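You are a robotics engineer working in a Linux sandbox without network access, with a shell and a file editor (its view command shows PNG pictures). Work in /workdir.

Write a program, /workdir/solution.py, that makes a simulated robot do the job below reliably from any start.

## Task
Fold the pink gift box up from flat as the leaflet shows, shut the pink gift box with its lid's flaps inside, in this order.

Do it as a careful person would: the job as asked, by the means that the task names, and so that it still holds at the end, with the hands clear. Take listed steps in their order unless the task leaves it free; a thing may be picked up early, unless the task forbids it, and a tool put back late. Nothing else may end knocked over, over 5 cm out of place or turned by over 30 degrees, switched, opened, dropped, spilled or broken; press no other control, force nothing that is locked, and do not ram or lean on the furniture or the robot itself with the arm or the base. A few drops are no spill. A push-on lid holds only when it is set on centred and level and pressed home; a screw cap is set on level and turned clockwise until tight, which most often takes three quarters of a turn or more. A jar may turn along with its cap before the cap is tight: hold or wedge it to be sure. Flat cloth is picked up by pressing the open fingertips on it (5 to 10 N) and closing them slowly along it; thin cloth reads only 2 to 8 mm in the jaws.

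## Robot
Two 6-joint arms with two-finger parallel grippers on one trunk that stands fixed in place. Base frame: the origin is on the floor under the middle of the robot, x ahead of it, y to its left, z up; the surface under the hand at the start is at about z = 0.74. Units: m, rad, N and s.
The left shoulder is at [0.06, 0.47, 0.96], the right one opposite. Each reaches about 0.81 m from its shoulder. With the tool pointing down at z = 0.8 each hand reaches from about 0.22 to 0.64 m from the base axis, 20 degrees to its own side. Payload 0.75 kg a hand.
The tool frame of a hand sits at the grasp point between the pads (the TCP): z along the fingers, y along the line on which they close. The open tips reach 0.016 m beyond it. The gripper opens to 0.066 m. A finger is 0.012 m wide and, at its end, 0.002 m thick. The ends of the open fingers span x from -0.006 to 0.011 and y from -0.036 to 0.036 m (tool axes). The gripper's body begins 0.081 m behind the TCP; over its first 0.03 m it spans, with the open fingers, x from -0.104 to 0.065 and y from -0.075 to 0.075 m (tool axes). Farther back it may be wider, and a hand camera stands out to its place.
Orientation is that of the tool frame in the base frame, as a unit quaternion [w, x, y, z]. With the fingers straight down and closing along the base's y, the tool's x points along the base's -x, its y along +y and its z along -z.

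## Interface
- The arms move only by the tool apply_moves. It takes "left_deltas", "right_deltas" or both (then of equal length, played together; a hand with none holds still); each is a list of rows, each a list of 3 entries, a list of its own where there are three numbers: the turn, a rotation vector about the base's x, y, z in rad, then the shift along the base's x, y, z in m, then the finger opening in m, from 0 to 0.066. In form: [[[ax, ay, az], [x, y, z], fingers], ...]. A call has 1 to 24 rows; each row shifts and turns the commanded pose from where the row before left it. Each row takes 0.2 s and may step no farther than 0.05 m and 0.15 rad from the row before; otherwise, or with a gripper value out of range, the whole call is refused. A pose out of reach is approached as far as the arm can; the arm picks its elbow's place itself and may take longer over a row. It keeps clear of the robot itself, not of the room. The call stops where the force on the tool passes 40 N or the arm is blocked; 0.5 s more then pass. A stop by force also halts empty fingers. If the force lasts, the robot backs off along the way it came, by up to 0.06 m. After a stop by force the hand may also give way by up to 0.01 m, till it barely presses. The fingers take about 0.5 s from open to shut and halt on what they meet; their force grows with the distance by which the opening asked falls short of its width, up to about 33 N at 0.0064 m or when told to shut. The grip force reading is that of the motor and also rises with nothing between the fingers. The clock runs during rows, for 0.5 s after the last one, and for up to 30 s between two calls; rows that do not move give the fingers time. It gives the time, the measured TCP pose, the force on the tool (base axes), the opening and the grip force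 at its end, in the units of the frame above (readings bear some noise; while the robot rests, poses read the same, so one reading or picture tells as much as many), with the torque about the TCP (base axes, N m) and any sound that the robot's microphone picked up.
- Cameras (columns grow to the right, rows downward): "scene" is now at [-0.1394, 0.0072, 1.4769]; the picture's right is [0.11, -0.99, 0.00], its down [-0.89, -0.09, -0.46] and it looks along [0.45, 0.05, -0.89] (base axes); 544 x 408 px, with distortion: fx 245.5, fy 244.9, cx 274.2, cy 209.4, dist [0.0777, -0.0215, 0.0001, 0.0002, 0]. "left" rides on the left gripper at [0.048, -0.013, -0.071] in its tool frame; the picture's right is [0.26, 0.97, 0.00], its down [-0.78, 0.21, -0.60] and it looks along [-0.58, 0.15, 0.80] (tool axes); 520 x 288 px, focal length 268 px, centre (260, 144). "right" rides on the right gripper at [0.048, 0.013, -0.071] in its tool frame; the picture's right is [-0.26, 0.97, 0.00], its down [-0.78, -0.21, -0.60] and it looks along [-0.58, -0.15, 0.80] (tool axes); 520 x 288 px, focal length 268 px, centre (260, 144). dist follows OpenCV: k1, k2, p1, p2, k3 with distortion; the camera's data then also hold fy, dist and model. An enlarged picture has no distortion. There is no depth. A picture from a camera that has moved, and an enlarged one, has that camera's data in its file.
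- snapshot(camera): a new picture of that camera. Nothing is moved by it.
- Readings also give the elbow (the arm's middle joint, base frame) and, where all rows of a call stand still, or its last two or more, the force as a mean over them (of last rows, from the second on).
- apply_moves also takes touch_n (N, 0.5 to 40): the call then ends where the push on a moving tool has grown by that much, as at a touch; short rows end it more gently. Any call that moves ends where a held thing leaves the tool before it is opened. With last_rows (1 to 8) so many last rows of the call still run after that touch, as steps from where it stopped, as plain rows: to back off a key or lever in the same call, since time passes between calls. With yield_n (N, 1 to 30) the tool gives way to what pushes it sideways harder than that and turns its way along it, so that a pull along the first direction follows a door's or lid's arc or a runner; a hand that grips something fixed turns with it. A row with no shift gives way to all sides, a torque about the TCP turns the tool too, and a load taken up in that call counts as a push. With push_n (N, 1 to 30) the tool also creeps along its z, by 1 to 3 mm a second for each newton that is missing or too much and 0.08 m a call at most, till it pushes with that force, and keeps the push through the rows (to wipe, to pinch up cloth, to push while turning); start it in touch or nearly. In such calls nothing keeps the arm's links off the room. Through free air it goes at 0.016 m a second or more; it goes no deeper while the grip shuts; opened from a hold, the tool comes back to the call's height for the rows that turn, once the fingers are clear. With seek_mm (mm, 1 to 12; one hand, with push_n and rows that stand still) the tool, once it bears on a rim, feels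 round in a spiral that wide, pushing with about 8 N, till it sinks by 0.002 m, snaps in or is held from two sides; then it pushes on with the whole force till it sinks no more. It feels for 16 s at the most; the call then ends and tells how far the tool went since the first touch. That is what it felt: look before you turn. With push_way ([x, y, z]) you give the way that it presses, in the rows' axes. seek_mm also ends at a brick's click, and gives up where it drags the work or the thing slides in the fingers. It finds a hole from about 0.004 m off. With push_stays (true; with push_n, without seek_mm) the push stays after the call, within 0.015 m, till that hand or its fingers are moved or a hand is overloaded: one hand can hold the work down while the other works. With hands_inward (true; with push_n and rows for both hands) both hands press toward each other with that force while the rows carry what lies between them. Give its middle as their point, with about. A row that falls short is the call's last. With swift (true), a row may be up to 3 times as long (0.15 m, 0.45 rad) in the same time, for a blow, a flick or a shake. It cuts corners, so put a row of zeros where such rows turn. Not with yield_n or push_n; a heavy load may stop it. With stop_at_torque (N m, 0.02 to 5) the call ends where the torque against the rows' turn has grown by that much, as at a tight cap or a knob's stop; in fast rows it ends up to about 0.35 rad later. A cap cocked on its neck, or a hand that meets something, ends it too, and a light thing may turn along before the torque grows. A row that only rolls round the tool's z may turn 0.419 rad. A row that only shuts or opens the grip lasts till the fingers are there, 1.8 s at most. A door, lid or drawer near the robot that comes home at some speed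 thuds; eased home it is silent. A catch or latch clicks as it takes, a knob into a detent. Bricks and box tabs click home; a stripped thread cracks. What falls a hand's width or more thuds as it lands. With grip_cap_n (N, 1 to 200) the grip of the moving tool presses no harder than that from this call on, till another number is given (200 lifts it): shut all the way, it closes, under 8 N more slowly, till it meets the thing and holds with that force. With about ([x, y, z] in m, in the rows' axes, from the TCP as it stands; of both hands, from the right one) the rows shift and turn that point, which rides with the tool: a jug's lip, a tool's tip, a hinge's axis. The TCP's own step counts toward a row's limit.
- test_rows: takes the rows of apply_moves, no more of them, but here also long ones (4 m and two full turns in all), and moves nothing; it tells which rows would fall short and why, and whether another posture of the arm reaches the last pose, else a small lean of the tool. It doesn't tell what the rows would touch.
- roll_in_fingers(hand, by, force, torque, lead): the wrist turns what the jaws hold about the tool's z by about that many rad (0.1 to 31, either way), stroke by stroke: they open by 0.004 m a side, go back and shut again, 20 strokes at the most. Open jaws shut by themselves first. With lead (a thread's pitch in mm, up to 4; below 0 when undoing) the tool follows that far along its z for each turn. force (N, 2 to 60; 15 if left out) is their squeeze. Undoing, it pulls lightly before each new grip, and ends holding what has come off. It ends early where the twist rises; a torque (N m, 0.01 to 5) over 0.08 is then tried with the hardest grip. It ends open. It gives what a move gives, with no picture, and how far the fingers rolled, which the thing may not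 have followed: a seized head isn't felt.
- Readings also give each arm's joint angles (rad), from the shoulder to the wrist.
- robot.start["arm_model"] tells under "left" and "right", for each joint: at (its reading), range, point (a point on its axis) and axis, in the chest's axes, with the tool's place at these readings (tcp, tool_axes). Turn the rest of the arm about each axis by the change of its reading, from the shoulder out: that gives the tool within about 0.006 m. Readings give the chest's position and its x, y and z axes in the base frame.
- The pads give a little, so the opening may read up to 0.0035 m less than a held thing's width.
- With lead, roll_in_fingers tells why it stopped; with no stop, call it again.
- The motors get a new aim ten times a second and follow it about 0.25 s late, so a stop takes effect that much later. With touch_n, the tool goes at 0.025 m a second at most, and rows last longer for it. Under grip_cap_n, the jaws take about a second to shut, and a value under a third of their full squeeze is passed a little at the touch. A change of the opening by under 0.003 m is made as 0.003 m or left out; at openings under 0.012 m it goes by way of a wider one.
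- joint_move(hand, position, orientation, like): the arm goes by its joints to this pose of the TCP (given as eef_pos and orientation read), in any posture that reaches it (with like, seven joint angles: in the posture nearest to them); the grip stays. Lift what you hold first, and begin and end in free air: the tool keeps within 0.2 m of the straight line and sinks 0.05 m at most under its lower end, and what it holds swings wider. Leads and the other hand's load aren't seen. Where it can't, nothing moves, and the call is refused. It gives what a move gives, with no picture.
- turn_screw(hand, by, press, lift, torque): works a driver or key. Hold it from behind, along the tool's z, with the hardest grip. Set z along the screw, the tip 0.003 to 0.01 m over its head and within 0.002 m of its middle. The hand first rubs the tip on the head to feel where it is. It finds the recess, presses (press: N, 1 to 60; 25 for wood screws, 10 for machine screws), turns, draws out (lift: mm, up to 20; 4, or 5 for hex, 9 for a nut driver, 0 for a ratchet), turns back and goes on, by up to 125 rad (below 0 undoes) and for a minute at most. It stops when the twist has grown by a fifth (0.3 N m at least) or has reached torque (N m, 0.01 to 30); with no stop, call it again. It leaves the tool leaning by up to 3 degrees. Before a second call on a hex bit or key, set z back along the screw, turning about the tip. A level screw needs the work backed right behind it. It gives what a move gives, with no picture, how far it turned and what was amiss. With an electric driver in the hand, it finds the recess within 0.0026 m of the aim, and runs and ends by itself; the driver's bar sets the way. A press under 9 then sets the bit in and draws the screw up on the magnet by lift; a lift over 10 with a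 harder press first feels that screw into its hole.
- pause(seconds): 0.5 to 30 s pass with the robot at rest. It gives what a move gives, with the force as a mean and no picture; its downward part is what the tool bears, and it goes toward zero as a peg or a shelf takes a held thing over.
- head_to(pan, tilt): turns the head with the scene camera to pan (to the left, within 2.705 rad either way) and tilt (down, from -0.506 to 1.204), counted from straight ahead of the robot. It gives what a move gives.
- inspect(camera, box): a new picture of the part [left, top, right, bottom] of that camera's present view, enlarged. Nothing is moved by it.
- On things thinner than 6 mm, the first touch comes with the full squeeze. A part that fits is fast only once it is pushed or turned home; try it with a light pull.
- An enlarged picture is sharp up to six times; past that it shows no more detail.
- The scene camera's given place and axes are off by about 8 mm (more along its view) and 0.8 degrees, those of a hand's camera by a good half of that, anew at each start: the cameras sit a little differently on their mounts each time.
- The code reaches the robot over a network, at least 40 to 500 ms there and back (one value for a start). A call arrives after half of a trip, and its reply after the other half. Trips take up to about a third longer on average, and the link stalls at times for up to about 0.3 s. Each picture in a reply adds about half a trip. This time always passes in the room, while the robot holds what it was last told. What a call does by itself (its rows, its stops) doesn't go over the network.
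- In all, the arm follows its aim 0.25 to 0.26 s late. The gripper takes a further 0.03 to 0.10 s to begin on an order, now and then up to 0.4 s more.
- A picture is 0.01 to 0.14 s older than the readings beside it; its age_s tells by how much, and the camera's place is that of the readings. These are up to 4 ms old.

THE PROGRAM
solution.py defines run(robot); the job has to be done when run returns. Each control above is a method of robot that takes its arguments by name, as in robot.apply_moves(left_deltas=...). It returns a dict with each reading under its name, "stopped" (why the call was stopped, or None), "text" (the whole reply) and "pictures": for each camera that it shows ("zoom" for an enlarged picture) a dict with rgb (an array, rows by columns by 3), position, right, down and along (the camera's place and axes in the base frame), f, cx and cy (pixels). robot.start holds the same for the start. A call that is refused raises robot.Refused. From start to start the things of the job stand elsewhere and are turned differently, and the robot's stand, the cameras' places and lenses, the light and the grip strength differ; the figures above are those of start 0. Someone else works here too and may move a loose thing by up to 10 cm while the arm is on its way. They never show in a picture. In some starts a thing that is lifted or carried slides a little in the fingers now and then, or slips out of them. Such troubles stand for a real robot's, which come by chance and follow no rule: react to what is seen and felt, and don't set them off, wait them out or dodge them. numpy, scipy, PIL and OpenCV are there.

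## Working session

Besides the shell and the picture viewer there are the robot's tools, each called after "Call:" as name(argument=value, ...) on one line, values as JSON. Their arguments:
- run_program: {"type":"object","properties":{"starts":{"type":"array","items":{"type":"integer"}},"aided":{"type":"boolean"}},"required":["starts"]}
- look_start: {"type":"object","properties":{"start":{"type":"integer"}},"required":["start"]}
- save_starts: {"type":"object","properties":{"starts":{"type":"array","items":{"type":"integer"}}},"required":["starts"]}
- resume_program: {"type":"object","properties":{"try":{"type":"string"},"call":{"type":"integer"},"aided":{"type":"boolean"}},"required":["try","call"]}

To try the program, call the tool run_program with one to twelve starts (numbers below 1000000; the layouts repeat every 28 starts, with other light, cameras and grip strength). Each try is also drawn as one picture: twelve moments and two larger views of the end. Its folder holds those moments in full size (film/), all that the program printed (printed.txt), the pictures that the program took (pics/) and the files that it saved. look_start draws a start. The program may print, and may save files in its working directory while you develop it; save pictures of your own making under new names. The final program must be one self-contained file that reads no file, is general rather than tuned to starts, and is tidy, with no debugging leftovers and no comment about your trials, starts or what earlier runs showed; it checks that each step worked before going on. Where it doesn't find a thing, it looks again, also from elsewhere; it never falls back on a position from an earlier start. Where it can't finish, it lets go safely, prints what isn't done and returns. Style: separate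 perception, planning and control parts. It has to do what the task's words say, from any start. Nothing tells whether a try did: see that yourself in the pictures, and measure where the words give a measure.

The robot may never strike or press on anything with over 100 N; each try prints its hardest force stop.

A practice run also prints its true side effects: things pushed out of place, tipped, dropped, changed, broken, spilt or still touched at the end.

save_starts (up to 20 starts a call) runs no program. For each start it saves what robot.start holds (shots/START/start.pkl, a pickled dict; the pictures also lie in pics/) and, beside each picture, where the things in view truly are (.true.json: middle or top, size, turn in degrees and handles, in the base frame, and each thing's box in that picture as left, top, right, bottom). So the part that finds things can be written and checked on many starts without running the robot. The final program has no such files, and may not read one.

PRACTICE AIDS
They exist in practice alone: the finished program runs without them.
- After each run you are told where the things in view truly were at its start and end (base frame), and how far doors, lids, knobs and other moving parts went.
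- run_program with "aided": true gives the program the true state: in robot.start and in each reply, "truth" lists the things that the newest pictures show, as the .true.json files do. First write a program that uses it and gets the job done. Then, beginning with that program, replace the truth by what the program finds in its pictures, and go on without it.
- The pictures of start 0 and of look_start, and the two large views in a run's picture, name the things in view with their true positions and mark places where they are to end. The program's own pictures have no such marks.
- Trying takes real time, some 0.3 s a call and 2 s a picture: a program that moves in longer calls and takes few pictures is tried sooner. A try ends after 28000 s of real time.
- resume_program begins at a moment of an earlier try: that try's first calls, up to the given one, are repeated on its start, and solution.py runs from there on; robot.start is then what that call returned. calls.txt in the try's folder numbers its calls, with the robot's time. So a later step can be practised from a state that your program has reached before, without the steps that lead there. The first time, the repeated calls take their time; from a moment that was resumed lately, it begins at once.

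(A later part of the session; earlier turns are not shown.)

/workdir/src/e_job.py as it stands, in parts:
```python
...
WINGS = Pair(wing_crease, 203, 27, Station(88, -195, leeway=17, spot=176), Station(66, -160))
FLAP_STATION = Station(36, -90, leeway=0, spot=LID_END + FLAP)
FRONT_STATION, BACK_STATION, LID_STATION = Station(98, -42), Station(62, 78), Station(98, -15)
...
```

```bash
cd /workdir && cat src/e_job.py
```

```text
# ======================================================================== handling the box

class Bench:
    """What is known of the box, and the looks and moves that all steps are made of.

    Poses and forces are given in the box's axes, hands as LID or FRONT.
    """

    def __init__(self, robot):
        self.eyes, self.motion = Eyes(robot), Motion(robot)
        self.arms = {LID: self.motion.arms[LEFT], FRONT: self.motion.arms[RIGHT]}
        self.place, self.folds, self.last_read = Frame((400, 0, TABLE_Z)), FLAT, FLAT
        self.doubtful, self.edge = [], None

    # ---- looking

    def find_blank(self):
        for pan, aside in ((0, 330), (0, 420), (20, 420), (-20, 420)):
            self.motion.swing({arm: Pose(np.array([370, SIDE[hand] * aside, TABLE_Z + 200]), DOWN, OPEN)
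                               for hand, arm in self.motion.arms.items()})
            self.eyes.turn_head(pan)
            try:
                rough = find_blank(self.eyes.scene(np.array([440, 600 * sin(pan), TABLE_Z]), 480))
            except Mishap:
                continue
            if rough.share > 0.45:
                return rough.place
        raise Mishap('the flat box is not in sight')

    def calibrate(self):
        """Find the blank, and learn from views of it where the hands and cameras truly are."""
        self.place = self.find_blank()
        before = fit_blank(self.eyes.box(self.place, FLAT), self.place, (12, 8, 5, 3, 3))
        shots = {hand: [] for hand in HANDS}
        for hand, arm in self.motion.arms.items():
            aside = arm.aim
            for pose in calibration_poses(hand):
                self.motion.swing({arm: pose})
                shots[hand].append((self.eyes.hand(arm), arm.motors))
            self.motion.swing({arm: aside})
        scene = self.eyes.box(self.place, FLAT)
        if sighting([scene], [before.place], FLAT).share < 0.8 * before.share:
            raise Mishap('the box has been moved')
        true = calibrate(scene, shots, self.place)
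        if true.share < 0.6:
            raise Mishap('the views of the box do not agree')
        scene.camera = scene.camera @ true.head
        self.edge = table_edge(scene, true.place.origin[2])
        self.place, self.eyes.head, self.eyes.mounts = true.place, true.head, true.mounts
        for hand, arm in self.motion.arms.items():
            arm.set_offsets(true.offsets[hand])
            self.arms[SIDE[hand] * self.place.handedness] = arm

    def track(self):
        """Follow the box with the head's camera; gives the view in which it was found."""
        view = self.eyes.box(self.place, self.folds)
        seen = locate(view, self.place, self.folds)
        if seen.share < 0.5:
            other, other_view = self.look_round()
            if other.share > seen.share + 0.05:
                seen, view = other, other_view
        if seen.share < 0.25:
            raise Mishap('the box is not in sight')
        self.place = seen.place
        return view

    def look_round(self):
        """Seek the box farther off, in the shape that it should have and in the one that it last had."""
        wide, options = self.eyes.box(self.place, self.folds, margin=190), []
        for folds in (self.folds, self.last_read):
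            rough = locate(wide, self.place, folds, anywhere=True).place
            view = self.eyes.box(rough, folds)
            options += [(locate(view, rough, folds, anywhere), view) for anywhere in (False, True)]
        return max(options, key=lambda option: option[0].share)

    def make_sure_of_place(self):
        before = self.place
        self.track()
        if max(length(self.place(EY * y) - before(EY * y)) for y in (-100, 200)) > 20:
            raise Mishap('the box has moved')

    def read_creases(self, hands):
        """Read the creases, whether they have gone where they should or have stayed where they were."""
        views = [self.track()] + [self.eyes.hand(self.arms[hand]) for hand in hands]
        seen = max((read_creases(views, locate(views[0], self.place, folds).place, folds, self.doubtful)
                    for folds in (self.folds, self.last_read)), key=lambda seen: seen.matched * (1 - 0.4 / seen.share))
        if seen.share < 0.35:
            raise Mishap('the box does not look as it should')
        self.place, self.folds, self.last_read = seen.place, seen.folds, seen.folds

    def survey(self, pan=None):
        """With both hands clear and their cameras on the box, read its place and its creases."""
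        shape = Shape(self.folds)
        names = self.doubtful or ['base']
        focus = shape.points[np.isin([panel.name for panel in PANELS], names)[MARK_PANEL]].mean(0)[1]
        if pan is not None:
            self.eyes.turn_head(pan)
            focus += 4 * pan
        self.stand_back(focus, *self.arms)
        self.read_creases(self.arms)
        self.doubtful = []

    def lookout(self, hand, focus):
        """A pose beside the box from which the hand's camera sees it round this Y."""
        side = SIDE[self.arms[hand].hand]
        y = side * np.clip(side * self.place(EY * focus)[1] + 220, 160, 360)
        pose = Pose(np.array([380, y, self.place.origin[2] + max(self.ceiling(), 150)]), lean(-90 * side, 10), OPEN)
        return pose.carried(self.place.inverse())

    @property
    def slope(self):
        """The lid's angle to the table: 0 lying open, 180 shut."""
        return self.folds['back wall'] + self.folds['lid']

    def assume(self, changes):
        self.folds = {**self.folds, **changes}

    def expect(self, changes):
        """Note what these creases should now be at, and that they have to be read again."""
        self.assume(changes)
        self.doubtful = [name for name in self.folds if name in changes or name in self.doubtful]

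    # ---- moving

    def ceiling(self):
        return Shape(self.folds).points[:, 2].max() + 28

    def aim(self, hand):
        return self.arms[hand].aim.carried(self.place.inverse())

    def pose(self, hand):
        return self.arms[hand].pose.carried(self.place.inverse())

    def choose(self, hand, options, plan):
        return first_in_reach(self.arms[hand], self.place, options, plan)

    def together(self, paths, **options):
        self.motion.follow({self.arms[hand]: [pose.carried(self.place) for pose in path]
                            for hand, path in paths.items()}, **options)

    def go(self, hand, *poses, **options):
        self.together({hand: poses or [self.aim(hand)]}, **options)

    def push(self, hand, force):
        """From the next move on, the hand bears on what it touches with this force."""
        self.arms[hand].push = self.place.axes @ force

    def pushes(self, hand):
        return self.arms[hand].push @ self.place.axes

    def travel(self, goals):
        """Through free air, above the box, to a pose for each hand."""
        ceiling = self.ceiling()

        def clear(pose):
            return pose.raised(max(ceiling - pose.tip[2], 0))

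        low = {hand: [clear(self.aim(hand))] for hand in goals if self.aim(hand).tip[2] < ceiling - 8}
        if low:
            self.together(low, free=True)
        self.motion.swing({self.arms[hand]: clear(pose).carried(self.place) for hand, pose in goals.items()})

    def come(self, hand, pose, above=12):
        """To a pose from above, after a last look at where the box is."""
        self.travel({hand: pose.raised(above + 38)})
        self.make_sure_of_place()
        self.sink(hand, pose, above)

    def sink(self, hand, pose, above):
        """Down to a pose, once the hand has settled over it."""
        for _ in range(3):
            self.go(hand, pose.raised(above), free=True, dwell=1)
            if length((self.pose(hand).tip - pose.tip)[:2]) < 6:
                break
        self.go(hand, pose, step=8)

    def pressing_pose(self, hand, x, y, flank=None, motions=()):
        def plan(axes):
            pose = resting_on(np.array([x, y, CARD]), axes)
            return [pose.raised(70), pose] + [pose.carried(motion) for motion in motions]

        return plan(self.choose(hand, leans(-90 * hand, 25, flank), plan))[1]

    def hold_down(self, hand, pose, force=13):
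        self.come(hand, pose, above=15)
        self.push(hand, -UP * force)
        self.go(hand)
        if length(self.pose(hand).tip - pose.tip) > 16:
            raise Mishap('the fingers slid off the card')

    def ease_off(self, *hands):
        for hand in hands:
            self.push(hand, ZERO)
        self.together({hand: [self.pose(hand).raised(18), self.pose(hand).raised(65)] for hand in hands}, free=True)

    def stand_back(self, focus, *hands, within=25):
        goals = {hand: self.lookout(hand, focus) for hand in hands}
        goals = {hand: pose for hand, pose in goals.items() if length(pose.tip - self.aim(hand).tip) > within}
        if goals:
            self.travel(goals)

    def dip_beside(self, hand, pose):
        """Lower a finger past a panel's edge. If the table is in its way, that begins nearer than it seemed to."""
        self.come(hand, pose.raised(24), above=0)
        try:
            self.go(hand, pose, step=4)
            if self.pose(hand).lowest > pose.lowest + 12:
                raise Mishap('the finger did not get past the edge of the card')
        except Mishap:
            if pose.lowest < 0:
                self.edge -= 8
            raise

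    def shut_on_card(self, hand, *poses):
        self.go(hand, *poses, dwell=3)
        if not EMPTY < self.arms[hand].width < 12:
            raise Mishap('the fingers missed the card')
        self.arms[hand].holding = True

    def let_go(self, hand, opening=36, back=30):
        """Open the jaws, draw the hand so far back along its fingers, and lift it."""
        self.arms[hand].holding = False
        pose = self.aim(hand).opened(opening)
        self.go(hand, pose, dwell=2)
        self.push(hand, ZERO)
        pose = pose.shifted(-pose.axes[:, 2] * back)
        self.go(hand, pose, pose.raised(55 - back), free=True)

    def grip_from_above(self, hand, crease, angle):
        """Take a panel that stands about upright; closing the jaws straightens it."""
        grip = crease.grip(90)
        aside = crease.out * 0.7 * crease.width * cos(angle)
        self.come(hand, grip.opened(50).shifted(aside), above=crease.width - 8)
        self.shut_on_card(hand, grip.opened(25).shifted(aside / 2), grip)

    def retreat(self):
        """Let go of everything and draw both hands back along their fingers."""
        for hand, arm in self.arms.items():
            arm.holding = arm.firm = False
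            self.push(hand, ZERO)
        for hand, arm in self.arms.items():
            pose = self.pose(hand).opened(max(arm.opening, 30 * (arm.width > EMPTY)))
            if pose.tip[2] < self.ceiling():
                with suppress(Mishap):
                    self.go(hand, pose, dwell=2)
                    self.go(hand, pose.shifted(-pose.axes[:, 2] * 50), step=20, free=True)

    # ---- bringing the box to where a step is done

    def place_at(self, station):
        side, x = self.place.handedness, self.edge + station.inward + np.clip(310 - self.edge, 0, station.leeway)
        return Frame((x, side * station.y, self.place.origin[2]), np.diag([1, side, 1]))

    def is_at(self, station, slack=1.0):
        off = self.place_at(station).inverse() @ self.place
        inward = max(abs(off(EY * y)[0]) for y in (0, station.spot))
        return max(inward / 4, abs(off.origin[1]) / 12, abs(off.yaw) / 2.5) < slack

    def bring(self, station, slack=1.5):
        for _ in range(3):
            if self.is_at(station, slack):
                return
            if self.folds['near side'] > 55:
                self.carry(station)
            else:
                self.drag(station)
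            self.track()
        if not self.is_at(station, 2 * slack):
            raise Mishap('the box could not be brought into place')

    def steer(self, hands, station, lift, **options):
        """Move the hands, and the box with them, until the camera sees it at the station."""
        goal = self.place_at(station)
        for _ in range(4):
            motion = self.place.inverse() @ goal
            self.together({hand: [self.aim(hand).raised(lift), self.aim(hand).carried(motion).raised(lift),
                                  self.aim(hand).carried(motion)] for hand in hands}, swing=4, dwell=1, **options)
            self.place = goal
            self.track()
            if self.is_at(station):
                break

    def drag(self, station):
        """Slide the flat card under the fingertips of both hands."""
        poses, motion = {}, self.place.inverse() @ self.place_at(station)
        for hand, y in ((LID, 170), (FRONT, -50)):
            x = np.clip(self.edge + 50 - self.place(EY * y)[0], -40, 60)
            poses[hand] = self.pressing_pose(hand, x, y, motions=[motion])
        self.travel({hand: pose.raised(50) for hand, pose in poses.items()})
        self.make_sure_of_place()
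        self.together({hand: [pose.raised(15)] for hand, pose in poses.items()}, free=True, dwell=1)
        self.together({hand: [pose] for hand, pose in poses.items()}, step=6)
        for hand in poses:
            self.push(hand, -UP * 10)
        self.steer(poses, station, 0, step=12)
        self.together({hand: [self.pose(hand)] for hand in poses}, step=12)
        self.ease_off(*poses)

    def carry(self, station):
        """Take the box by a side wall, clear of a raised lid, and set it down at the station."""
        goal = self.place_at(station)
        y, motion = -35 if self.slope > 15 else 20, self.place.inverse() @ goal
        hand = LID if y > 0 and (self.place(EY * y)[1] + goal(EY * y)[1]) * goal.handedness > 0 else FRONT
        options = [option for flank, which in FLANKS.items() if self.folds[which + ' side'] > 55
                   for option in side_holds(flank, y, hand)]
        crease = self.choose(hand, options, lambda option: [
            option.grip(90).raised(55), option.grip(90), option.grip(90).carried(motion),
            option.grip(90).carried(motion).raised(55)])
        self.stand_back(-hand * 100, -hand, within=80)
        self.grip_from_above(hand, crease, self.folds[crease.name])
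        self.steer([hand], station, 3, step=20, free=True)
        self.let_go(hand)
        self.stand_back(0, hand)


# ======================================================================== the steps of the job

class Station(namedtuple('Station', 'inward y leeway spot', defaults=(45, 0))):
    """A place for the box, square to the table, with its middle so far in from the edge and at this y.

    leeway: by how much it may stand farther in, where the edge is close to the robot.
    spot: the Y on the box at which a panel has to jut out over the edge.
    """


class Pair(namedtuple('Pair', 'crease middle apart at_edge inside')):
    """A near and a far panel, and the two places for the box at which they are folded."""
< truncated lines 330-434 >
...rip(flank, end, angle, flip).raised(2) for angle in (130, 105, 85)], swing=8)
        self.expect({name: 84})
        self.let_go(end, 30)
        self.ease_off(-end)

    def hold_side(self, flank, y):
        """Hold a side wall upright with the hand at the lid's end; gives that grip."""
        side = self.choose(LID, side_holds(flank, y, LID, 30),
                           lambda option: [option.grip(90).raised(65), option.grip(90)])
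        self.grip_from_above(LID, side, self.folds[side.name])
        self.assume({side.name: 90})
        return side.grip(90)

    def raise_front(self):
        """Tip the box up by its near side, get the fingers under the front panels and bend them up."""
        self.bring(FRONT_STATION, slack=3)
        crease, bend = front_crease(-15), self.folds['wall top'] + self.folds['inner wall']
        grip = self.hold_side(NEAR, 20)

        def lifted(height):
            return grip.shifted((2 * HALF_X - np.sqrt(4 * HALF_X ** 2 - height ** 2), 0, height))

        self.come(FRONT, crease.inner_finger((110, 14), -52))
        self.expect({'front wall': 46, 'wall top': self.folds['wall top']})
        self.go(LID, lifted(32), lifted(65), step=20)
        self.go(FRONT, crease.inner_finger((73, 14), -52), step=15)
        self.together({FRONT: [crease.inner_finger((71, 29), -52), crease.inner_finger((66, 41), -50)],
                       LID: [lifted(39), lifted(0)]}, step=12)
        way = [front_push(crease, wall, bend, -50 + (wall - 45) / 3, 0) for wall in (45, 60, 75, 90)]
        self.push(LID, -EY * 2 - UP * 5)
        self.go(FRONT, *way, step=15, dwell=5)
        self.push(LID, ZERO)
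        self.go(FRONT, *way[-2::-1], crease.inner_finger((90, 50), -50), step=20, free=True)
        self.let_go(LID)

    def bend_front_over(self, rising, over):
        """Push the front wall up against a side that is held upright, and bend its top over the ears."""
        self.hold_side(NEAR, 33)
        self.push(LID, -UP * 10)
        self.come(FRONT, rising[0].shifted(-EY * 25))
        self.expect({'front wall': 90, 'wall top': 70, 'inner wall': 12})
        self.push(LID, -EY * 3 - UP * 10)
        self.push(FRONT, EY * 1.5)
        self.go(FRONT, *rising, step=12)
        self.push(FRONT, EY * 2 - UP * 3)
        self.go(FRONT, *over[:-1], step=8)
        self.push(LID, ZERO)
        self.push(FRONT, -EY * 2 - UP * 3)
        self.go(FRONT, over[-1], dwell=2)
        self.assume({'far side': 85, 'near front ear': 90, 'far front ear': 90})
        self.let_go(LID)

    def squeeze_front(self, crease):
        """Rock the doubled wall in the jaws till it closes, and keep it shut with a light grip."""
        def pinch(tilt, up=14, opening=0.0):
            self.go(FRONT, Pose(crease.at((-3.4, up)), crease.axes(tilt), opening), swing=2.5, dwell=2)

        self.push(FRONT, -UP * 2)
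        pinch(-4, 11)
        for tilt in (-16, 6) * 3:
            if self.arms[FRONT].width < 10:
                break
            pinch(tilt)
        pinch(0)
        if self.arms[FRONT].width > 10.5:
            raise Mishap('the front wall does not close')
        self.push(FRONT, -UP * 7)
        pinch(0, opening=7.5)

    def roll_front(self):
        """Roll the inner wall down over the ears and squeeze it to the front wall.

        The ear of a side that leans out is pushed askew by the wall's top; righting that side frees it.
        """
        self.bring(FRONT_STATION, slack=3)
        crease, bend = front_crease(12), self.folds['wall top'] + self.folds['inner wall']
        rising, over, down = front_way(crease, self.folds['front wall'], bend)
        self.bend_front_over(rising, over)
        grip = self.hold_side(FAR, 33)
        self.push(LID, -EX * 2 - UP * 4)
        self.go(LID, grip.carried(Frame.about(EX * HALF_X, -EY, 5)), dwell=2)
        self.track()
        self.assume({'wall top': 77, 'inner wall': 103})
        inward = EY * 4 * (bend > SPRUNG)
        self.push(LID, -inward - UP * 6)
        self.push(FRONT, inward - UP * 6)
        for pose in down:
            self.go(FRONT, pose, step=4, swing=2.5, lag=1, dwell=1)
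        self.push(LID, -UP * 6)
        self.push(FRONT, -UP * 3)
        self.go(FRONT, roll_over(crease, 26, 15, -9, 0), roll_over(crease, 18, 11, -4, 0),
                step=3, swing=2.5, lag=1, dwell=1)
        self.squeeze_front(crease)
        self.let_go(LID, back=0)
        if not self.locked:
            self.press_tabs()
        if self.locked:
            self.assume({'wall top': 90, 'inner wall': 90})
        self.let_go(FRONT, 30)

    def press_tabs(self):
        """Come round the hand that holds the front wall, and press on its top till both tabs have clicked home."""
        aside = Pose(np.array([-105, 40, 100]), lean(-25, 45, 90), 0.0)
        beside = aside._replace(tip=np.array([-105, 6 - HALF_Y, 82]))
        self.stand_back(0, LID)
        self.track()
        self.travel({LID: aside})
        self.travel({LID: beside})
        for inward in (6, 2.5, 9.5):
            self.push(FRONT, -UP * 7)
            self.sink(LID, aside._replace(tip=np.array([-77, inward - HALF_Y, WALL + 7])), 15)
            for force in (13, 20, 26):
                if not self.locked:
                    self.push(LID, -UP * force)
                    self.go(LID, dwell=3)
            for hand in self.arms:
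                self.push(hand, ZERO)
            self.go(LID, self.pose(LID), dwell=2)
            self.go(LID, self.pose(LID).shifted(-aside.axes[:, 2] * 30), beside, step=8, free=True)
            if self.locked:
                break
        self.travel({LID: aside})

    def flatten_wing(self, flank):
        """Clamp a wing down on the lid, so that it stays past upright and will clear the side wall."""
        self.bring(WINGS.inside, slack=3)
        hand, angles = flank, np.linspace(75, 175, 12)
        crease = self.choose(hand, wing_crease(flank, WINGS.middle, hand).slants(),
                             lambda option: [option.clamp(72).raised(50), *map(option.clamp, angles)])
        ready = finger_at(crease.at((-42, MID)), crease.clamp(72).axes, OPEN, -crease.out)
        self.expect({crease.name: self.folds[crease.name]})
        self.come(hand, ready, above=25)
        self.arms[hand].firm = True
        self.push(hand, -UP * 18)
        self.go(hand, ready, dwell=1)
        self.go(hand, *map(crease.clamp, angles), lag=1, swing=4, dwell=8)
        self.push(hand, -UP * 6)
        self.go(hand, *[crease.clamp(angle).raised(1) for angle in np.linspace(angles[-1], 88, 8)], lag=2, swing=8)
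        self.arms[hand].firm = False
        self.push(hand, ZERO)
        self.go(hand, ready.shifted(crease.out * 3).raised(8), step=10, lag=2)
        self.go(hand, ready.raised(55), free=True)
        self.expect({crease.name: 96})

    def fold_flap(self):
        """The flap keeps much of its spring: that is what holds the lid shut."""
        self.bring(FLAP_STATION)
        crease = self.best_slant(LID, FLAP_CREASE, range(-20, 1, 5))
        self.take(LID, crease, (20, 165))
        self.stand_back(150, FRONT)
        self.bend(LID, crease, 120)

    def raise_back(self):
        """Tip the tray over onto its back wall, while the lid lies on the table, and set it down again."""
        self.bring(BACK_STATION, slack=3)
        crease = front_crease(-25, -EAR_Y)
        way = [crease.grip(90).carried(Frame.about(np.array([0, HALF_Y, MID]), -EX, angle)).raised(angle / 30)
               for angle in np.linspace(0, 94, 10)]
        self.stand_back(-150, FRONT)
        self.grip_from_above(LID, crease, 90)
        self.expect({'back wall': 36, 'lid': self.folds['lid']})
        self.go(LID, *way[1:], step=25, dwell=15)
        self.go(LID, *way[-2::-1], step=30)
        self.let_go(LID, 40)

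    def swing_lid_over(self):
        """From behind, push the back wall upright and bend the lid over until its flap hangs above the front wall."""
        low = min(lid_point(self.folds['back wall'], self.slope, LID_LENGTH)[2] - 20, 95)
        self.hold_down(FRONT, wall_top())
        self.travel({LID: under_lid(270, low)})
        self.make_sure_of_place()
        self.go(LID, under_lid(265, low), free=True, dwell=1)
        self.expect({'back wall': 90, 'lid': 66, 'flap': self.folds['flap']})
        self.go(LID, *[under_lid(y, z) for y, z in ((205, low), (170, 115), (125, 115), (95, 98))], step=15)
        self.push(LID, -EY * 2)
        self.go(LID, under_lid(78, 90), lid_prop(70), step=6)
        self.push(LID, -EY * 3)
        self.push(FRONT, EY * 2 - UP * 13)
        self.go(LID, lid_prop(50), lid_prop(39), swing=3, dwell=1)
        self.push(LID, ZERO)
        self.push(FRONT, -UP * 13)
        self.go(LID)
        self.push(FRONT, ZERO)
        pose = self.pose(FRONT)
        self.go(FRONT, pose.shifted((0, -5, 8)), pose.shifted((0, -65, 15)), free=True)
        self.stand_back(0, FRONT)
        self.read_creases([FRONT])

    def bear_on_lid(self, pose, pinching=False):
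        """Bring the front hand to a pose on the lid. How far it comes to rest off it sets its push from then on.

        While the box is pinched between the hands they follow it along Y only, so that they keep it from turning.
        """
        self.go(FRONT, pose, step=5, swing=3.5, lag=1, dwell=2)
        if pinching:
            before = self.place
            self.track()
            self.place = before @ Frame(before.inverse()(self.place.origin) * EY)
        miss = self.pose(FRONT).tip - pose.tip
        _, inward, upward = self.pushes(FRONT) - miss * [0, 0.25, 1.1]
        if upward < -25:
            raise Mishap('the lid does not go down')
        self.push(FRONT, EY * np.clip(inward, -1, 6) * pinching + UP * min(upward, 10))
        if pinching:
            self.push(LID, -EY * np.clip(inward, 2, 6))

    def tuck_flap(self):
        """Pinch the flap past square, lower it inside the front wall, and lift that finger out over the wall."""
        wall, slope, flap = self.folds['back wall'], self.slope, self.folds['flap']
        if not 140 < slope < 170:
            raise Mishap('the lid does not stand over the box')
        self.come(FRONT, flap_pinch(wall, slope, flap - 22, 38), above=15)
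        top = max(slope, 156)
        self.bear_on_lid(flap_pinch(wall, top, flap, 29))
        self.push(LID, -EY * 2)
        self.push(FRONT, self.pushes(FRONT) + EY * 1.5)
        for slope, flap, radius in ((top, 85, 25), (top, 98, 23), (top, 110, 22), (max(top, 161), 110, 21),
                                    (166, 107, 20), (169, 104, 19), (171.5, 102, 18), (171.5, 102, 18)):
            self.assume({'back wall': SHUT_WALL, 'lid': slope - SHUT_WALL, 'flap': flap})
            self.bear_on_lid(flap_pinch(SHUT_WALL, slope, flap, radius), pinching=True)
        self.push(LID, -EY * 2)
        for pose in (lid_press(172, 23, 30), lid_press(172.5, 10, 39), lid_press(173), lid_press(176)):
            self.bear_on_lid(pose)
        self.push(LID, ZERO)
        pose = self.pose(LID)
        self.go(LID, pose.shifted((0, 15, 15)), pose.shifted((0, 60, 80)), free=True)

    def press_lid(self):
        """Press the lid flush, and leave it straight upward in case it follows."""
        self.expect({'back wall': SHUT_WALL, 'lid': 180 - SHUT_WALL, 'flap': SHUT_WALL})
        for slope in (177, 179, 180.3, 180.3):
            self.bear_on_lid(lid_press(slope))
        self.push(FRONT, ZERO)
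        self.go(FRONT, lid_press(171), step=4)
        self.go(FRONT, lid_press(171).raised(100), free=True)

    def shut_lid(self):
        self.bring(LID_STATION, slack=3)
        if self.slope < 169:
            self.swing_lid_over()
            self.tuck_flap()
        else:
            self.come(FRONT, lid_press(168))
        self.press_lid()

    def next_step(self):
        """What is to be done next, by the state of the box: its name, method and arguments."""
        folds = self.folds
        if self.edge is None:
            return 'finding the box', self.calibrate, ()
        if folds['front wall'] < 70:
            self.motion.clicks = 0
        if not self.locked:
            if folds['far side'] < 17:
                return 'raising the sides', self.start_pair, (SIDES,)
            for flank, which in FLANKS.items():
                if folds[which + ' side'] < 62:
                    return f'raising the {which} side', self.fold_up, (SIDES, flank)
            for end in (LID, FRONT):
                for flank in (FAR, NEAR):
                    name = f'{FLANKS[flank]} {ENDS[end]} ear'
                    if folds[name] < 66:
                        return 'turning in the ' + name, self.fold_ear, (flank, end)
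            if folds['front wall'] < 30:
                return 'raising the front wall', self.raise_front, ()
            return 'rolling the front wall in', self.roll_front, ()
        if self.slope < 25:
            for flank, which in FLANKS.items():
                if folds[which + ' back ear'] < 76:  # it would wedge the back wall
                    return f'turning in the {which} back ear', self.fold_ear, (flank, LID)
            if folds['far wing'] < 17:
                return 'raising the wings', self.start_pair, (WINGS,)
            for flank, which in FLANKS.items():
                if folds[which + ' wing'] < 60:
                    return f'raising the {which} wing', self.fold_up, (WINGS, flank)
            for flank, which in FLANKS.items():
                if folds[which + ' wing'] < 88:
                    return f'setting the {which} wing', self.flatten_wing, (flank,)
            if folds['flap'] < 50:
                return "raising the lid's flap", self.fold_flap, ()
            return 'raising the back wall', self.raise_back, ()
        if self.slope < 177.5:
            return 'shutting the lid', self.shut_lid, ()
        return None

    def attempt(self, name, method, arguments):
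        try:
            method(*arguments)
        except Mishap as mishap:
            print(f'While {name}: {mishap}.')
            self.retreat()
            return False
        return True

    def check(self):
        """Read the state of the box; where that fails, look again from elsewhere."""
        return any(self.attempt('looking at the box', self.survey, (pan,)) for pan in (None, 15, -15, 0))

    def work(self):
        """Do one step after another, each a few times at most; gives the name of the one that is left undone."""
        tries = Counter()
        while (step := self.next_step()) is not None:
            name = step[0]
            tries[name] += 1
            if tries[name] > 4:
                return name
            self.attempt(*step)
            if self.edge is not None and not self.check():
                return name
        return None


def run(robot):
    undone = Job(robot).work()
    if undone:
        print(f'Not done: {undone}, and all that comes after it.')
    else:
        print('Done: the box is folded up and its lid is shut.')
```

```bash
cd /workdir && sed -i 's/FLAP_STATION = Station(36, -90/FLAP_STATION = Station(31, -90/' src/e_job.py && grep -n "FLAP_STATION =" src/e_job.py && (timeout 500 python3 dev/dry.py | tail -15); dev/mk final && cp solution.py dev/final_candidate3.py && diff dev/final_candidate2.py dev/final_candidate3.py
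```

```text
338:FLAP_STATION = Station(31, -90, leeway=0, spot=LID_END + FLAP)
rolling the front wall in | box=2@travel:163/come:167/bend_front_over:473[lfinger] plate=7@press_tabs:552/roll_front:529/attempt:721
raising the wings | q4=15@dip_beside:208/take:358/start_pair:397
raising the lid's flap | plate=7@let_go:226/carry:314/bring:266
raising the back wall | plate=6@shut_on_card:217/gfa:236/carry:312
calls 404 t 850
1403,1404c1403,1404
< FLAP_STATION = Station(36, -90, leeway=0, spot=LID_END + FLAP)
< FRONT_STATION, BACK_STATION, LID_STATION = Station(98, -42), Station(62, 78), Station(98, 20)
---
> FLAP_STATION = Station(31, -90, leeway=0, spot=LID_END + FLAP)
> FRONT_STATION, BACK_STATION, LID_STATION = Station(98, -42), Station(62, 78), Station(98, -15)
1607a1608
>             self.push(FRONT, -UP * 7)
1613c1614,1615
<             self.push(LID, ZERO)
---
>             for hand in self.arms:
>                 self.push(hand, ZERO)
1615,1616c1617
<             self.go(LID, self.pose(LID).raised(16), step=4, dwell=1)
<             self.go(LID, beside, step=8, free=True)
---
>             self.go(LID, self.pose(LID).shifted(-aside.axes[:, 2] * 30), beside, step=8, free=True)
```

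```bash
cd /workdir && sed -n 326,438p src/e_job.py
```

```text
class Pair(namedtuple('Pair', 'crease middle apart at_edge inside')):
    """A near and a far panel, and the two places for the box at which they are folded."""

    def spot(self, flank):
        """The near panel is folded by the hand at the front, the far one by that at the lid's end."""
        return self.crease(flank, self.middle + flank * self.apart, flank)


SIDES = Pair(side_crease, 0, 50, Station(100, 5, leeway=17), Station(70, 55))
WINGS = Pair(wing_crease, 203, 27, Station(88, -195, leeway=17, spot=176), Station(66, -160))
FLAP_STATION = Station(31, -90, leeway=0, spot=LID_END + FLAP)
FRONT_STATION, BACK_STATION, LID_STATION = Station(98, -42), Station(62, 78), Station(98, -15)


class Job(Bench):
    """The leaflet's steps. Card springs back, so each panel is bent well past where it has to stay."""

    @property
    def locked(self):
        return self.motion.clicks >= 2

    def take(self, hand, crease, holder):
        """Get a panel into the jaws and upright; while it is scooped up, the other hand holds the card at holder."""
        start = self.folds[crease.name]
        self.expect({crease.name: start})
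        if start > 58:
            self.grip_from_above(hand, crease, start)
        else:
            beside, rising, closing = scoop_way(crease, max(start, 0))
            self.hold_down(-hand, self.pressing_pose(-hand, *holder, flank=NEAR if crease.out[0] > 0 else FAR))
            self.dip_beside(hand, beside)
            self.go(hand, rising[0].shifted(crease.out), step=6)
            self.push(hand, -crease.out * 4)
            self.push(-hand, crease.out * 2.4 - UP * 13)
            self.go(hand, *rising, step=7)
            self.push(hand, -crease.out * 2)
            self.shut_on_card(hand, *closing)
            self.push(hand, ZERO)
            self.push(-hand, -UP * 13)
        self.go(hand, crease.grip(90))
        if start <= 58:
            self.ease_off(-hand)

    def bend(self, hand, crease, top):
        """Bend the gripped panel over, and let it go where it will come to rest."""
        rest = 0.65 * (top - 18.5)
        self.go(hand, *[crease.grip(angle).raised(2) for angle in np.linspace(90, top, 4)[1:]], dwell=8)
        self.go(hand, *[crease.grip(angle).raised(1) for angle in np.linspace(top, rest + 4, 4)[1:]])
        self.expect({crease.name: rest})
        self.let_go(hand)

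    def best_slant(self, hand, crease, slants=SLANTS, extra=lambda crease: []):
        """A way to work at a crease in which the arm can scoop the panel up and bend it."""
        start = np.clip(self.folds[crease.name], 0, 58)

        def plan(option):
            beside, rising, _ = scoop_way(option, start)
            return [beside, beside.raised(50), *rising[::3], *map(option.grip, (90, 105, 120, 135)), *extra(option)]

        while crease.rake > 8 and trunk_room(self.arms[hand], plan(crease)[0].carried(self.place)) < 4:
            crease = crease._replace(rake=crease.rake - 2)
        return self.choose(hand, crease.slants(slants), plan)

    def start_pair(self, pair):
        """Lift the near panel at the table's edge, crack the far crease by hoisting it, and fold the near one."""
        self.bring(pair.at_edge)
        hand = FRONT
        near = self.best_slant(hand, pair.spot(NEAR), extra=lambda crease: hoist_way(crease, 56))
        far = pair.crease(FAR, pair.middle + 0.8 * pair.apart, -hand)
        self.take(hand, near, (15, pair.middle + 50))
        self.expect({near.name: 90})
        self.hold_down(-hand, self.pressing_pose(-hand, *far.at((0.6 * far.width, 0))[:2]), 12)
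        self.expect({'far wing': 10, far.name: 24})
        way = hoist_way(near, 56)
        self.go(hand, *way[1:], step=20, dwell=8)
        self.push(-hand, ZERO)
        pose = self.pose(-hand)
        self.go(-hand, pose.shifted((5, 0, 20)), pose.shifted((10, 30, 80)), free=True)
        self.stand_back(pair.middle, -hand)
        self.go(hand, *way[-2::-1], step=20)
        self.bend(hand, near, 135)

    def fold_up(self, pair, flank):
        hand, crease = flank, pair.spot(flank)
        flat = flank == NEAR and self.folds[crease.name] < 20
        self.bring(pair.at_edge if flank == NEAR else pair.inside, slack=1.5 if flat else 3)
        crease = self.best_slant(hand, crease)
        self.take(hand, crease, (-15 * flank, pair.middle - flank * 50))
        self.stand_back(pair.middle, -hand)
        self.bend(hand, crease, 135)

    def fold_ear(self, flank, end):
        self.bring(Station(70, 48 * end), slack=3)
        name = f'{FLANKS[flank]} {ENDS[end]} ear'
        start = self.folds[name]
        angles = np.linspace(start, 155, 9)
        flip = self.choose(end, (-1, 1), lambda option: [ear_grip(flank, end, start, option).raised(50)] + [
            ear_grip(flank, end, angle, option) for angle in angles])
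        grip = ear_grip(flank, end, start, flip)
        top = unfold(self.folds)[name]((flank * 124, end * (EAR_Y + 34), MID))
        aside = (top - grip.tip) * [1, 1, 0]
        self.hold_down(-end, wall_top() if self.locked else self.pressing_pose(-end, 0, -end * 145))
        self.expect({name: start})
        self.come(end, grip.opened(50).shifted(aside), above=32)
        self.shut_on_card(end, grip.opened(25).shifted(aside / 2), grip)
        self.go(end, *[ear_grip(flank, end, angle, flip).raised(4) for angle in angles], swing=7.5, dwell=8)
        self.go(end, *[ear_grip(flank, end, angle, flip).raised(2) for angle in (130, 105, 85)], swing=8)
        self.expect({name: 84})
        self.let_go(end, 30)
        self.ease_off(-end)
```

Call:
run_program(starts=[124,125,126,127,128,129,130,131,132,133,134,135], aided=false)

```text
start 124: the program ran to its end; ended at 1031 s after 556 calls; force stops 0; side effects: none; picture: runs/107_start124/film.png
truly, at the start (base frame, m): pink gift box middle [0.474, -0.043, 0.741], turned 18.0 degrees; pink gift box left lid wing middle [0.315, 0.108, 0.741], turned to 0.0 degrees (shut 90.0, open 0.0); pink gift box left back ear middle [0.336, 0.014, 0.741], turned to 0.0 degrees (shut 90.0, open 0.0); pink gift box lid middle [0.414, 0.138, 0.741], turned to 0.0 degrees (shut 90.0, open 0.0); pink gift box back wall middle [0.443, 0.05, 0.741], turned to -0.0 degrees (shut 90.0, open 0.0); pink gift box left side middle [0.367, -0.079, 0.741], turned to 0.0 degrees (shut 90.0, open 0.0); pink gift box lid flap middle [0.386, 0.222, 0.741], turned to 0.0 degrees (shut 90.0, open 0.0); pink gift box left front ear middle [0.399, -0.174, 0.741], turned to -0.0 degrees (shut 90.0, open 0.0);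 pink gift box right lid wing middle [0.511, 0.173, 0.741], turned to 0.0 degrees (shut 90.0, open 0.0); pink gift box right back ear middle [0.551, 0.085, 0.741], turned to 0.0 degrees (shut 90.0, open 0.0); pink gift box front wall middle [0.505, -0.137, 0.741], turned to -0.0 degrees (shut 90.0, open 0.0); pink gift box right side middle [0.582, -0.008, 0.741], turned to 0.0 degrees (shut 90.0, open 0.0); pink gift box wall top middle [0.513, -0.16, 0.741], turned to 0.0 degrees (shut 90.0, open 0.0); pink gift box inner wall middle [0.521, -0.183, 0.741], turned to 0.0 degrees (shut 90.0, open 0.0); pink gift box right front ear middle [0.613, -0.103, 0.741], turned to 0.0 degrees (shut 90.0, open 0.0); leaflet middle [0.744, 0.044, 0.873], turned -88.0 degrees
truly, at the end (base frame, m): pink gift box middle [0.415, -0.019, 0.741], turned 1.0 degrees; pink gift box wall top middle [0.417, -0.093, 0.784], turned to 91.7 degrees (shut 90.0, open 0.0); pink gift box front wall middle [0.417, -0.096, 0.763], turned to 89.3 degrees (shut 90.0, open 0.0); pink gift box inner wall middle [0.417, -0.089, 0.763], turned to 87.4 degrees (shut 90.0, open 0.0); pink gift box lid flap middle [0.416, -0.084, 0.765], turned to 85.8 degrees (shut 90.0, open 0.0); pink gift box back wall middle [0.413, 0.058, 0.763], turned to 87.2 degrees (shut 90.0, open 0.0); pink gift box left back ear middle [0.346, 0.053, 0.763], turned to 89.3 degrees (shut 90.0, open 0.0); pink gift box lid middle [0.415, -0.012, 0.783], turned to 93.7 degrees (shut 90.0, open 0.0); pink gift box left lid wing middle [0.33, -0.017, 0.767], turned to 98.2 degrees (shut 90.0, open 0.0); pink gift box left side middle [0.323, -0.022, 0.763], turned to 89.3 degrees (shut 90.0, open 0.0); pink gift box right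 lid wing middle [0.499, -0.012, 0.767], turned to 98.3 degrees (shut 90.0, open 0.0); pink gift box right side middle [0.507, -0.017, 0.763], turned to 89.3 degrees (shut 90.0, open 0.0); blue vent cap middle [0.495, 0.56, 0.748], turned -90.0 degrees; leaflet middle [0.744, 0.044, 0.873], turned -88.0 degrees; refill bottle middle [0.585, 0.56, 0.767], turned -90.0 degrees
truly, parts that move: pink gift box left lid wing turns from 90 (shut) to 0 (open) degrees: 0 at the start, -1.5 to 172 on the way, 98.2 at the end; pink gift box left back ear turns from 90 (shut) to 0 (open) degrees: 0 at the start, -0.3 to 150.8 on the way, 89.3 at the end; pink gift box lid turns from 90 (shut) to 0 (open) degrees: 0 at the start, -1.6 to 93.7 on the way, 93.7 at the end; pink gift box back wall turns from 90 (shut) to 0 (open) degrees: -0 at the start, -1.8 to 90.7 on the way, 87.2 at the end; pink gift box left side turns from 90 (shut) to 0 (open) degrees: 0 at the start, 0 to 134.4 on the way, 89.3 at the end; pink gift box lid flap turns from 90 (shut) to 0 (open) degrees: 0 at the start, 0 to 116.3 on the way, 85.8 at the end; pink gift box left front ear turns from 90 (shut) to 0 (open) degrees: -0 at the start, -0.2 to 152.9 on the way, 89.5 at the end; pink gift box right lid wing turns from 90 (shut) to 0 (open) degrees: 0 at the start, -0.1 to 172 on the way, 98.3 at the end
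Done: the box is folded up and its lid is shut.

start 125: the program ran to its end; ended at 1085 s after 574 calls; force stops 0; side effects: none; picture: runs/107_start125/film.png
truly, at the start (base frame, m): pink gift box middle [0.454, -0.03, 0.741], turned 18.0 degrees; pink gift box left lid wing middle [0.296, 0.123, 0.741], turned to 0.0 degrees (shut 90.0, open 0.0); pink gift box left back ear middle [0.316, 0.028, 0.741], turned to 0.0 degrees (shut 90.0, open 0.0); pink gift box back wall middle [0.423, 0.064, 0.741], turned to -0.0 degrees (shut 90.0, open 0.0); pink gift box lid middle [0.395, 0.152, 0.741], turned to 0.0 degrees (shut 90.0, open 0.0); pink gift box left front ear middle [0.377, -0.16, 0.741], turned to -0.0 degrees (shut 90.0, open 0.0); pink gift box left side middle [0.346, -0.065, 0.741], turned to 0.0 degrees (shut 90.0, open 0.0); pink gift box lid flap middle [0.368, 0.237, 0.741], turned to 0.0 degrees (shut 90.0, open 0.0); pink gift box wall top middle [0.491, -0.147, 0.741], turned to 0.0 degrees (shut 90.0, open 0.0); pink gift box inner wall middle [0.499, -0.17, 0.741], turned to 0.0 degrees (shut 90.0, open 0.0); pink gift box front wall middle [0.484, -0.123, 0.741], turned to -0.0 degrees (shut 90.0, open 0.0); pink gift box right lid wing middle [0.492, 0.187, 0.741], turned to 0.0 degrees (shut 90.0, open 0.0); pink gift box right back ear middle [0.531, 0.098, 0.741], turned to 0.0 degrees (shut 90.0, open 0.0); pink gift box right side middle [0.561, 0.005, 0.741], turned to 0.0 degrees (shut 90.0, open 0.0); pink gift box right front ear middle [0.592, -0.09, 0.741], turned to 0.0 degrees (shut 90.0, open 0.0); leaflet middle [0.745, 0.05, 0.873], turned -91.0 degrees
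truly, at the end (base frame, m): pink gift box middle [0.417, -0.023, 0.741], turned 0.0 degrees; pink gift box wall top middle [0.417, -0.096, 0.784], turned to 91.3 degrees (shut 90.0, open 0.0); pink gift box front wall middle [0.417, -0.1, 0.763], turned to 89.3 degrees (shut 90.0, open 0.0); pink gift box left front ear middle [0.352, -0.096, 0.763], turned to 89.5 degrees (shut 90.0, open 0.0); pink gift box inner wall middle [0.417, -0.093, 0.763], turned to 87.7 degrees (shut 90.0, open 0.0); pink gift box lid flap middle [0.417, -0.088, 0.765], turned to 85.7 degrees (shut 90.0, open 0.0); pink gift box back wall middle [0.418, 0.055, 0.763], turned to 87.2 degrees (shut 90.0, open 0.0); pink gift box left back ear middle [0.35, 0.051, 0.763], turned to 89.3 degrees (shut 90.0, open 0.0); pink gift box lid middle [0.417, -0.016, 0.783], turned to 93.8 degrees (shut 90.0, open 0.0); pink gift box left lid wing middle [0.333, -0.018, 0.767], turned to 98.3 degrees (shut 90.0, open 0.0); pink gift box left side middle [0.326, -0.023, 0.763], turned to 89.3 degrees (shut 90.0, open 0.0); pink gift box right lid wing middle [0.502, -0.019, 0.767], turned to 99.2 degrees (shut 90.0, open 0.0); pink gift box right side middle [0.509, -0.023, 0.763], turned to 89.3 degrees (shut 90.0, open 0.0); blue vent cap middle [0.495, 0.56, 0.748], turned -90.0 degrees; leaflet middle [0.745, 0.05, 0.873], turned -91.0 degrees; refill bottle middle [0.585, 0.56, 0.767], turned -90.0 degrees
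truly, parts that move: pink gift box left lid wing turns from 90 (shut) to 0 (open) degrees: 0 at the start, -1.4 to 172 on the way, 98.3 at the end; pink gift box left back ear turns from 90 (shut) to 0 (open) degrees: 0 at the start, 0 to 151.7 on the way, 89.3 at the end; pink gift box back wall turns from 90 (shut) to 0 (open) degrees: -0 at the start, -4.3 to 90.6 on the way, 87.2 at the end; pink gift box lid turns from 90 (shut) to 0 (open) degrees: 0 at the start, -1.7 to 93.8 on the way, 93.8 at the end; pink gift box left front ear turns from 90 (shut) to 0 (open) degrees: -0 at the start, -0.2 to 155 on the way, 89.5 at the end; pink gift box left side turns from 90 (shut) to 0 (open) degrees: 0 at the start, 0 to 133.8 on the way, 89.3 at the end; pink gift box lid flap turns from 90 (shut) to 0 (open) degrees: 0 at the start, 0 to 118.3 on the way, 85.7 at the end; pink gift box wall top turns from 90 (shut) to 0 (open) degrees: 0 at the start, -0.2 to 98 on the way, 91.3 at the end
Done: the box is folded up and its lid is shut.

start 126: the program ran to its end; ended at 1231 s after 661 calls; force stops 1, the hardest at 40 N; side effects: none; picture: runs/107_start126/film.png
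truly, at the start (base frame, m): pink gift box middle [0.463, -0.054, 0.741], turned 3.0 degrees; pink gift box left front ear middle [0.355, -0.16, 0.741], turned to -0.0 degrees (shut 90.0, open 0.0); pink gift box inner wall middle [0.471, -0.201, 0.741], turned to 0.0 degrees (shut 90.0, open 0.0); pink gift box wall top middle [0.469, -0.177, 0.741], turned to -0.0 degrees (shut 90.0, open 0.0); pink gift box front wall middle [0.468, -0.152, 0.741], turned to -0.0 degrees (shut 90.0, open 0.0); pink gift box left lid wing middle [0.349, 0.134, 0.741], turned to 0.0 degrees (shut 90.0, open 0.0); pink gift box left side middle [0.35, -0.06, 0.741], turned to 0.0 degrees (shut 90.0, open 0.0); pink gift box left back ear middle [0.344, 0.037, 0.741], turned to 0.0 degrees (shut 90.0, open 0.0); pink gift box lid middle [0.452, 0.137, 0.741], turned to 0.0 degrees (shut 90.0, open 0.0); pink gift box right front ear middle [0.581, -0.148, 0.741], turned to -0.0 degrees (shut 90.0, open 0.0); pink gift box back wall middle [0.457, 0.044, 0.741], turned to -0.0 degrees (shut 90.0, open 0.0); pink gift box lid flap middle [0.447, 0.225, 0.741], turned to 0.0 degrees (shut 90.0, open 0.0); pink gift box right side middle [0.576, -0.048, 0.741], turned to 0.0 degrees (shut 90.0, open 0.0); pink gift box right lid wing middle [0.555, 0.146, 0.741], turned to 0.0 degrees (shut 90.0, open 0.0); pink gift box right back ear middle [0.57, 0.05, 0.741], turned to 0.0 degrees (shut 90.0, open 0.0)
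truly, at the end (base frame, m): pink gift box middle [0.415, -0.016, 0.741], turned -1.0 degrees; pink gift box wall top middle [0.414, -0.09, 0.784], turned to 93.4 degrees (shut 90.0, open 0.0); pink gift box front wall middle [0.414, -0.093, 0.763], turned to 89.3 degrees (shut 90.0, open 0.0); pink gift box inner wall middle [0.414, -0.086, 0.763], turned to 85.6 degrees (shut 90.0, open 0.0); pink gift box lid flap middle [0.414, -0.081, 0.764], turned to 85.6 degrees (shut 90.0, open 0.0); pink gift box back wall middle [0.416, 0.061, 0.763], turned to 87.2 degrees (shut 90.0, open 0.0); pink gift box left back ear middle [0.348, 0.058, 0.763], turned to 89.3 degrees (shut 90.0, open 0.0); pink gift box lid middle [0.415, -0.009, 0.783], turned to 93.9 degrees (shut 90.0, open 0.0); pink gift box left lid wing middle [0.331, -0.011, 0.767], turned to 101.7 degrees (shut 90.0, open 0.0); pink gift box left side middle [0.323, -0.015, 0.763], turned to 89.5 degrees (shut 90.0, open 0.0); pink gift box right lid wing middle [0.499, -0.013, 0.767], turned to 98.6 degrees (shut 90.0, open 0.0); pink gift box right side middle [0.506, -0.017, 0.763], turned to 89.5 degrees (shut 90.0, open 0.0); blue vent cap middle [0.495, 0.56, 0.748], turned -90.0 degrees; leaflet middle [0.741, 0.016, 0.873], turned -88.0 degrees; refill bottle middle [0.585, 0.56, 0.767], turned -90.0 degrees
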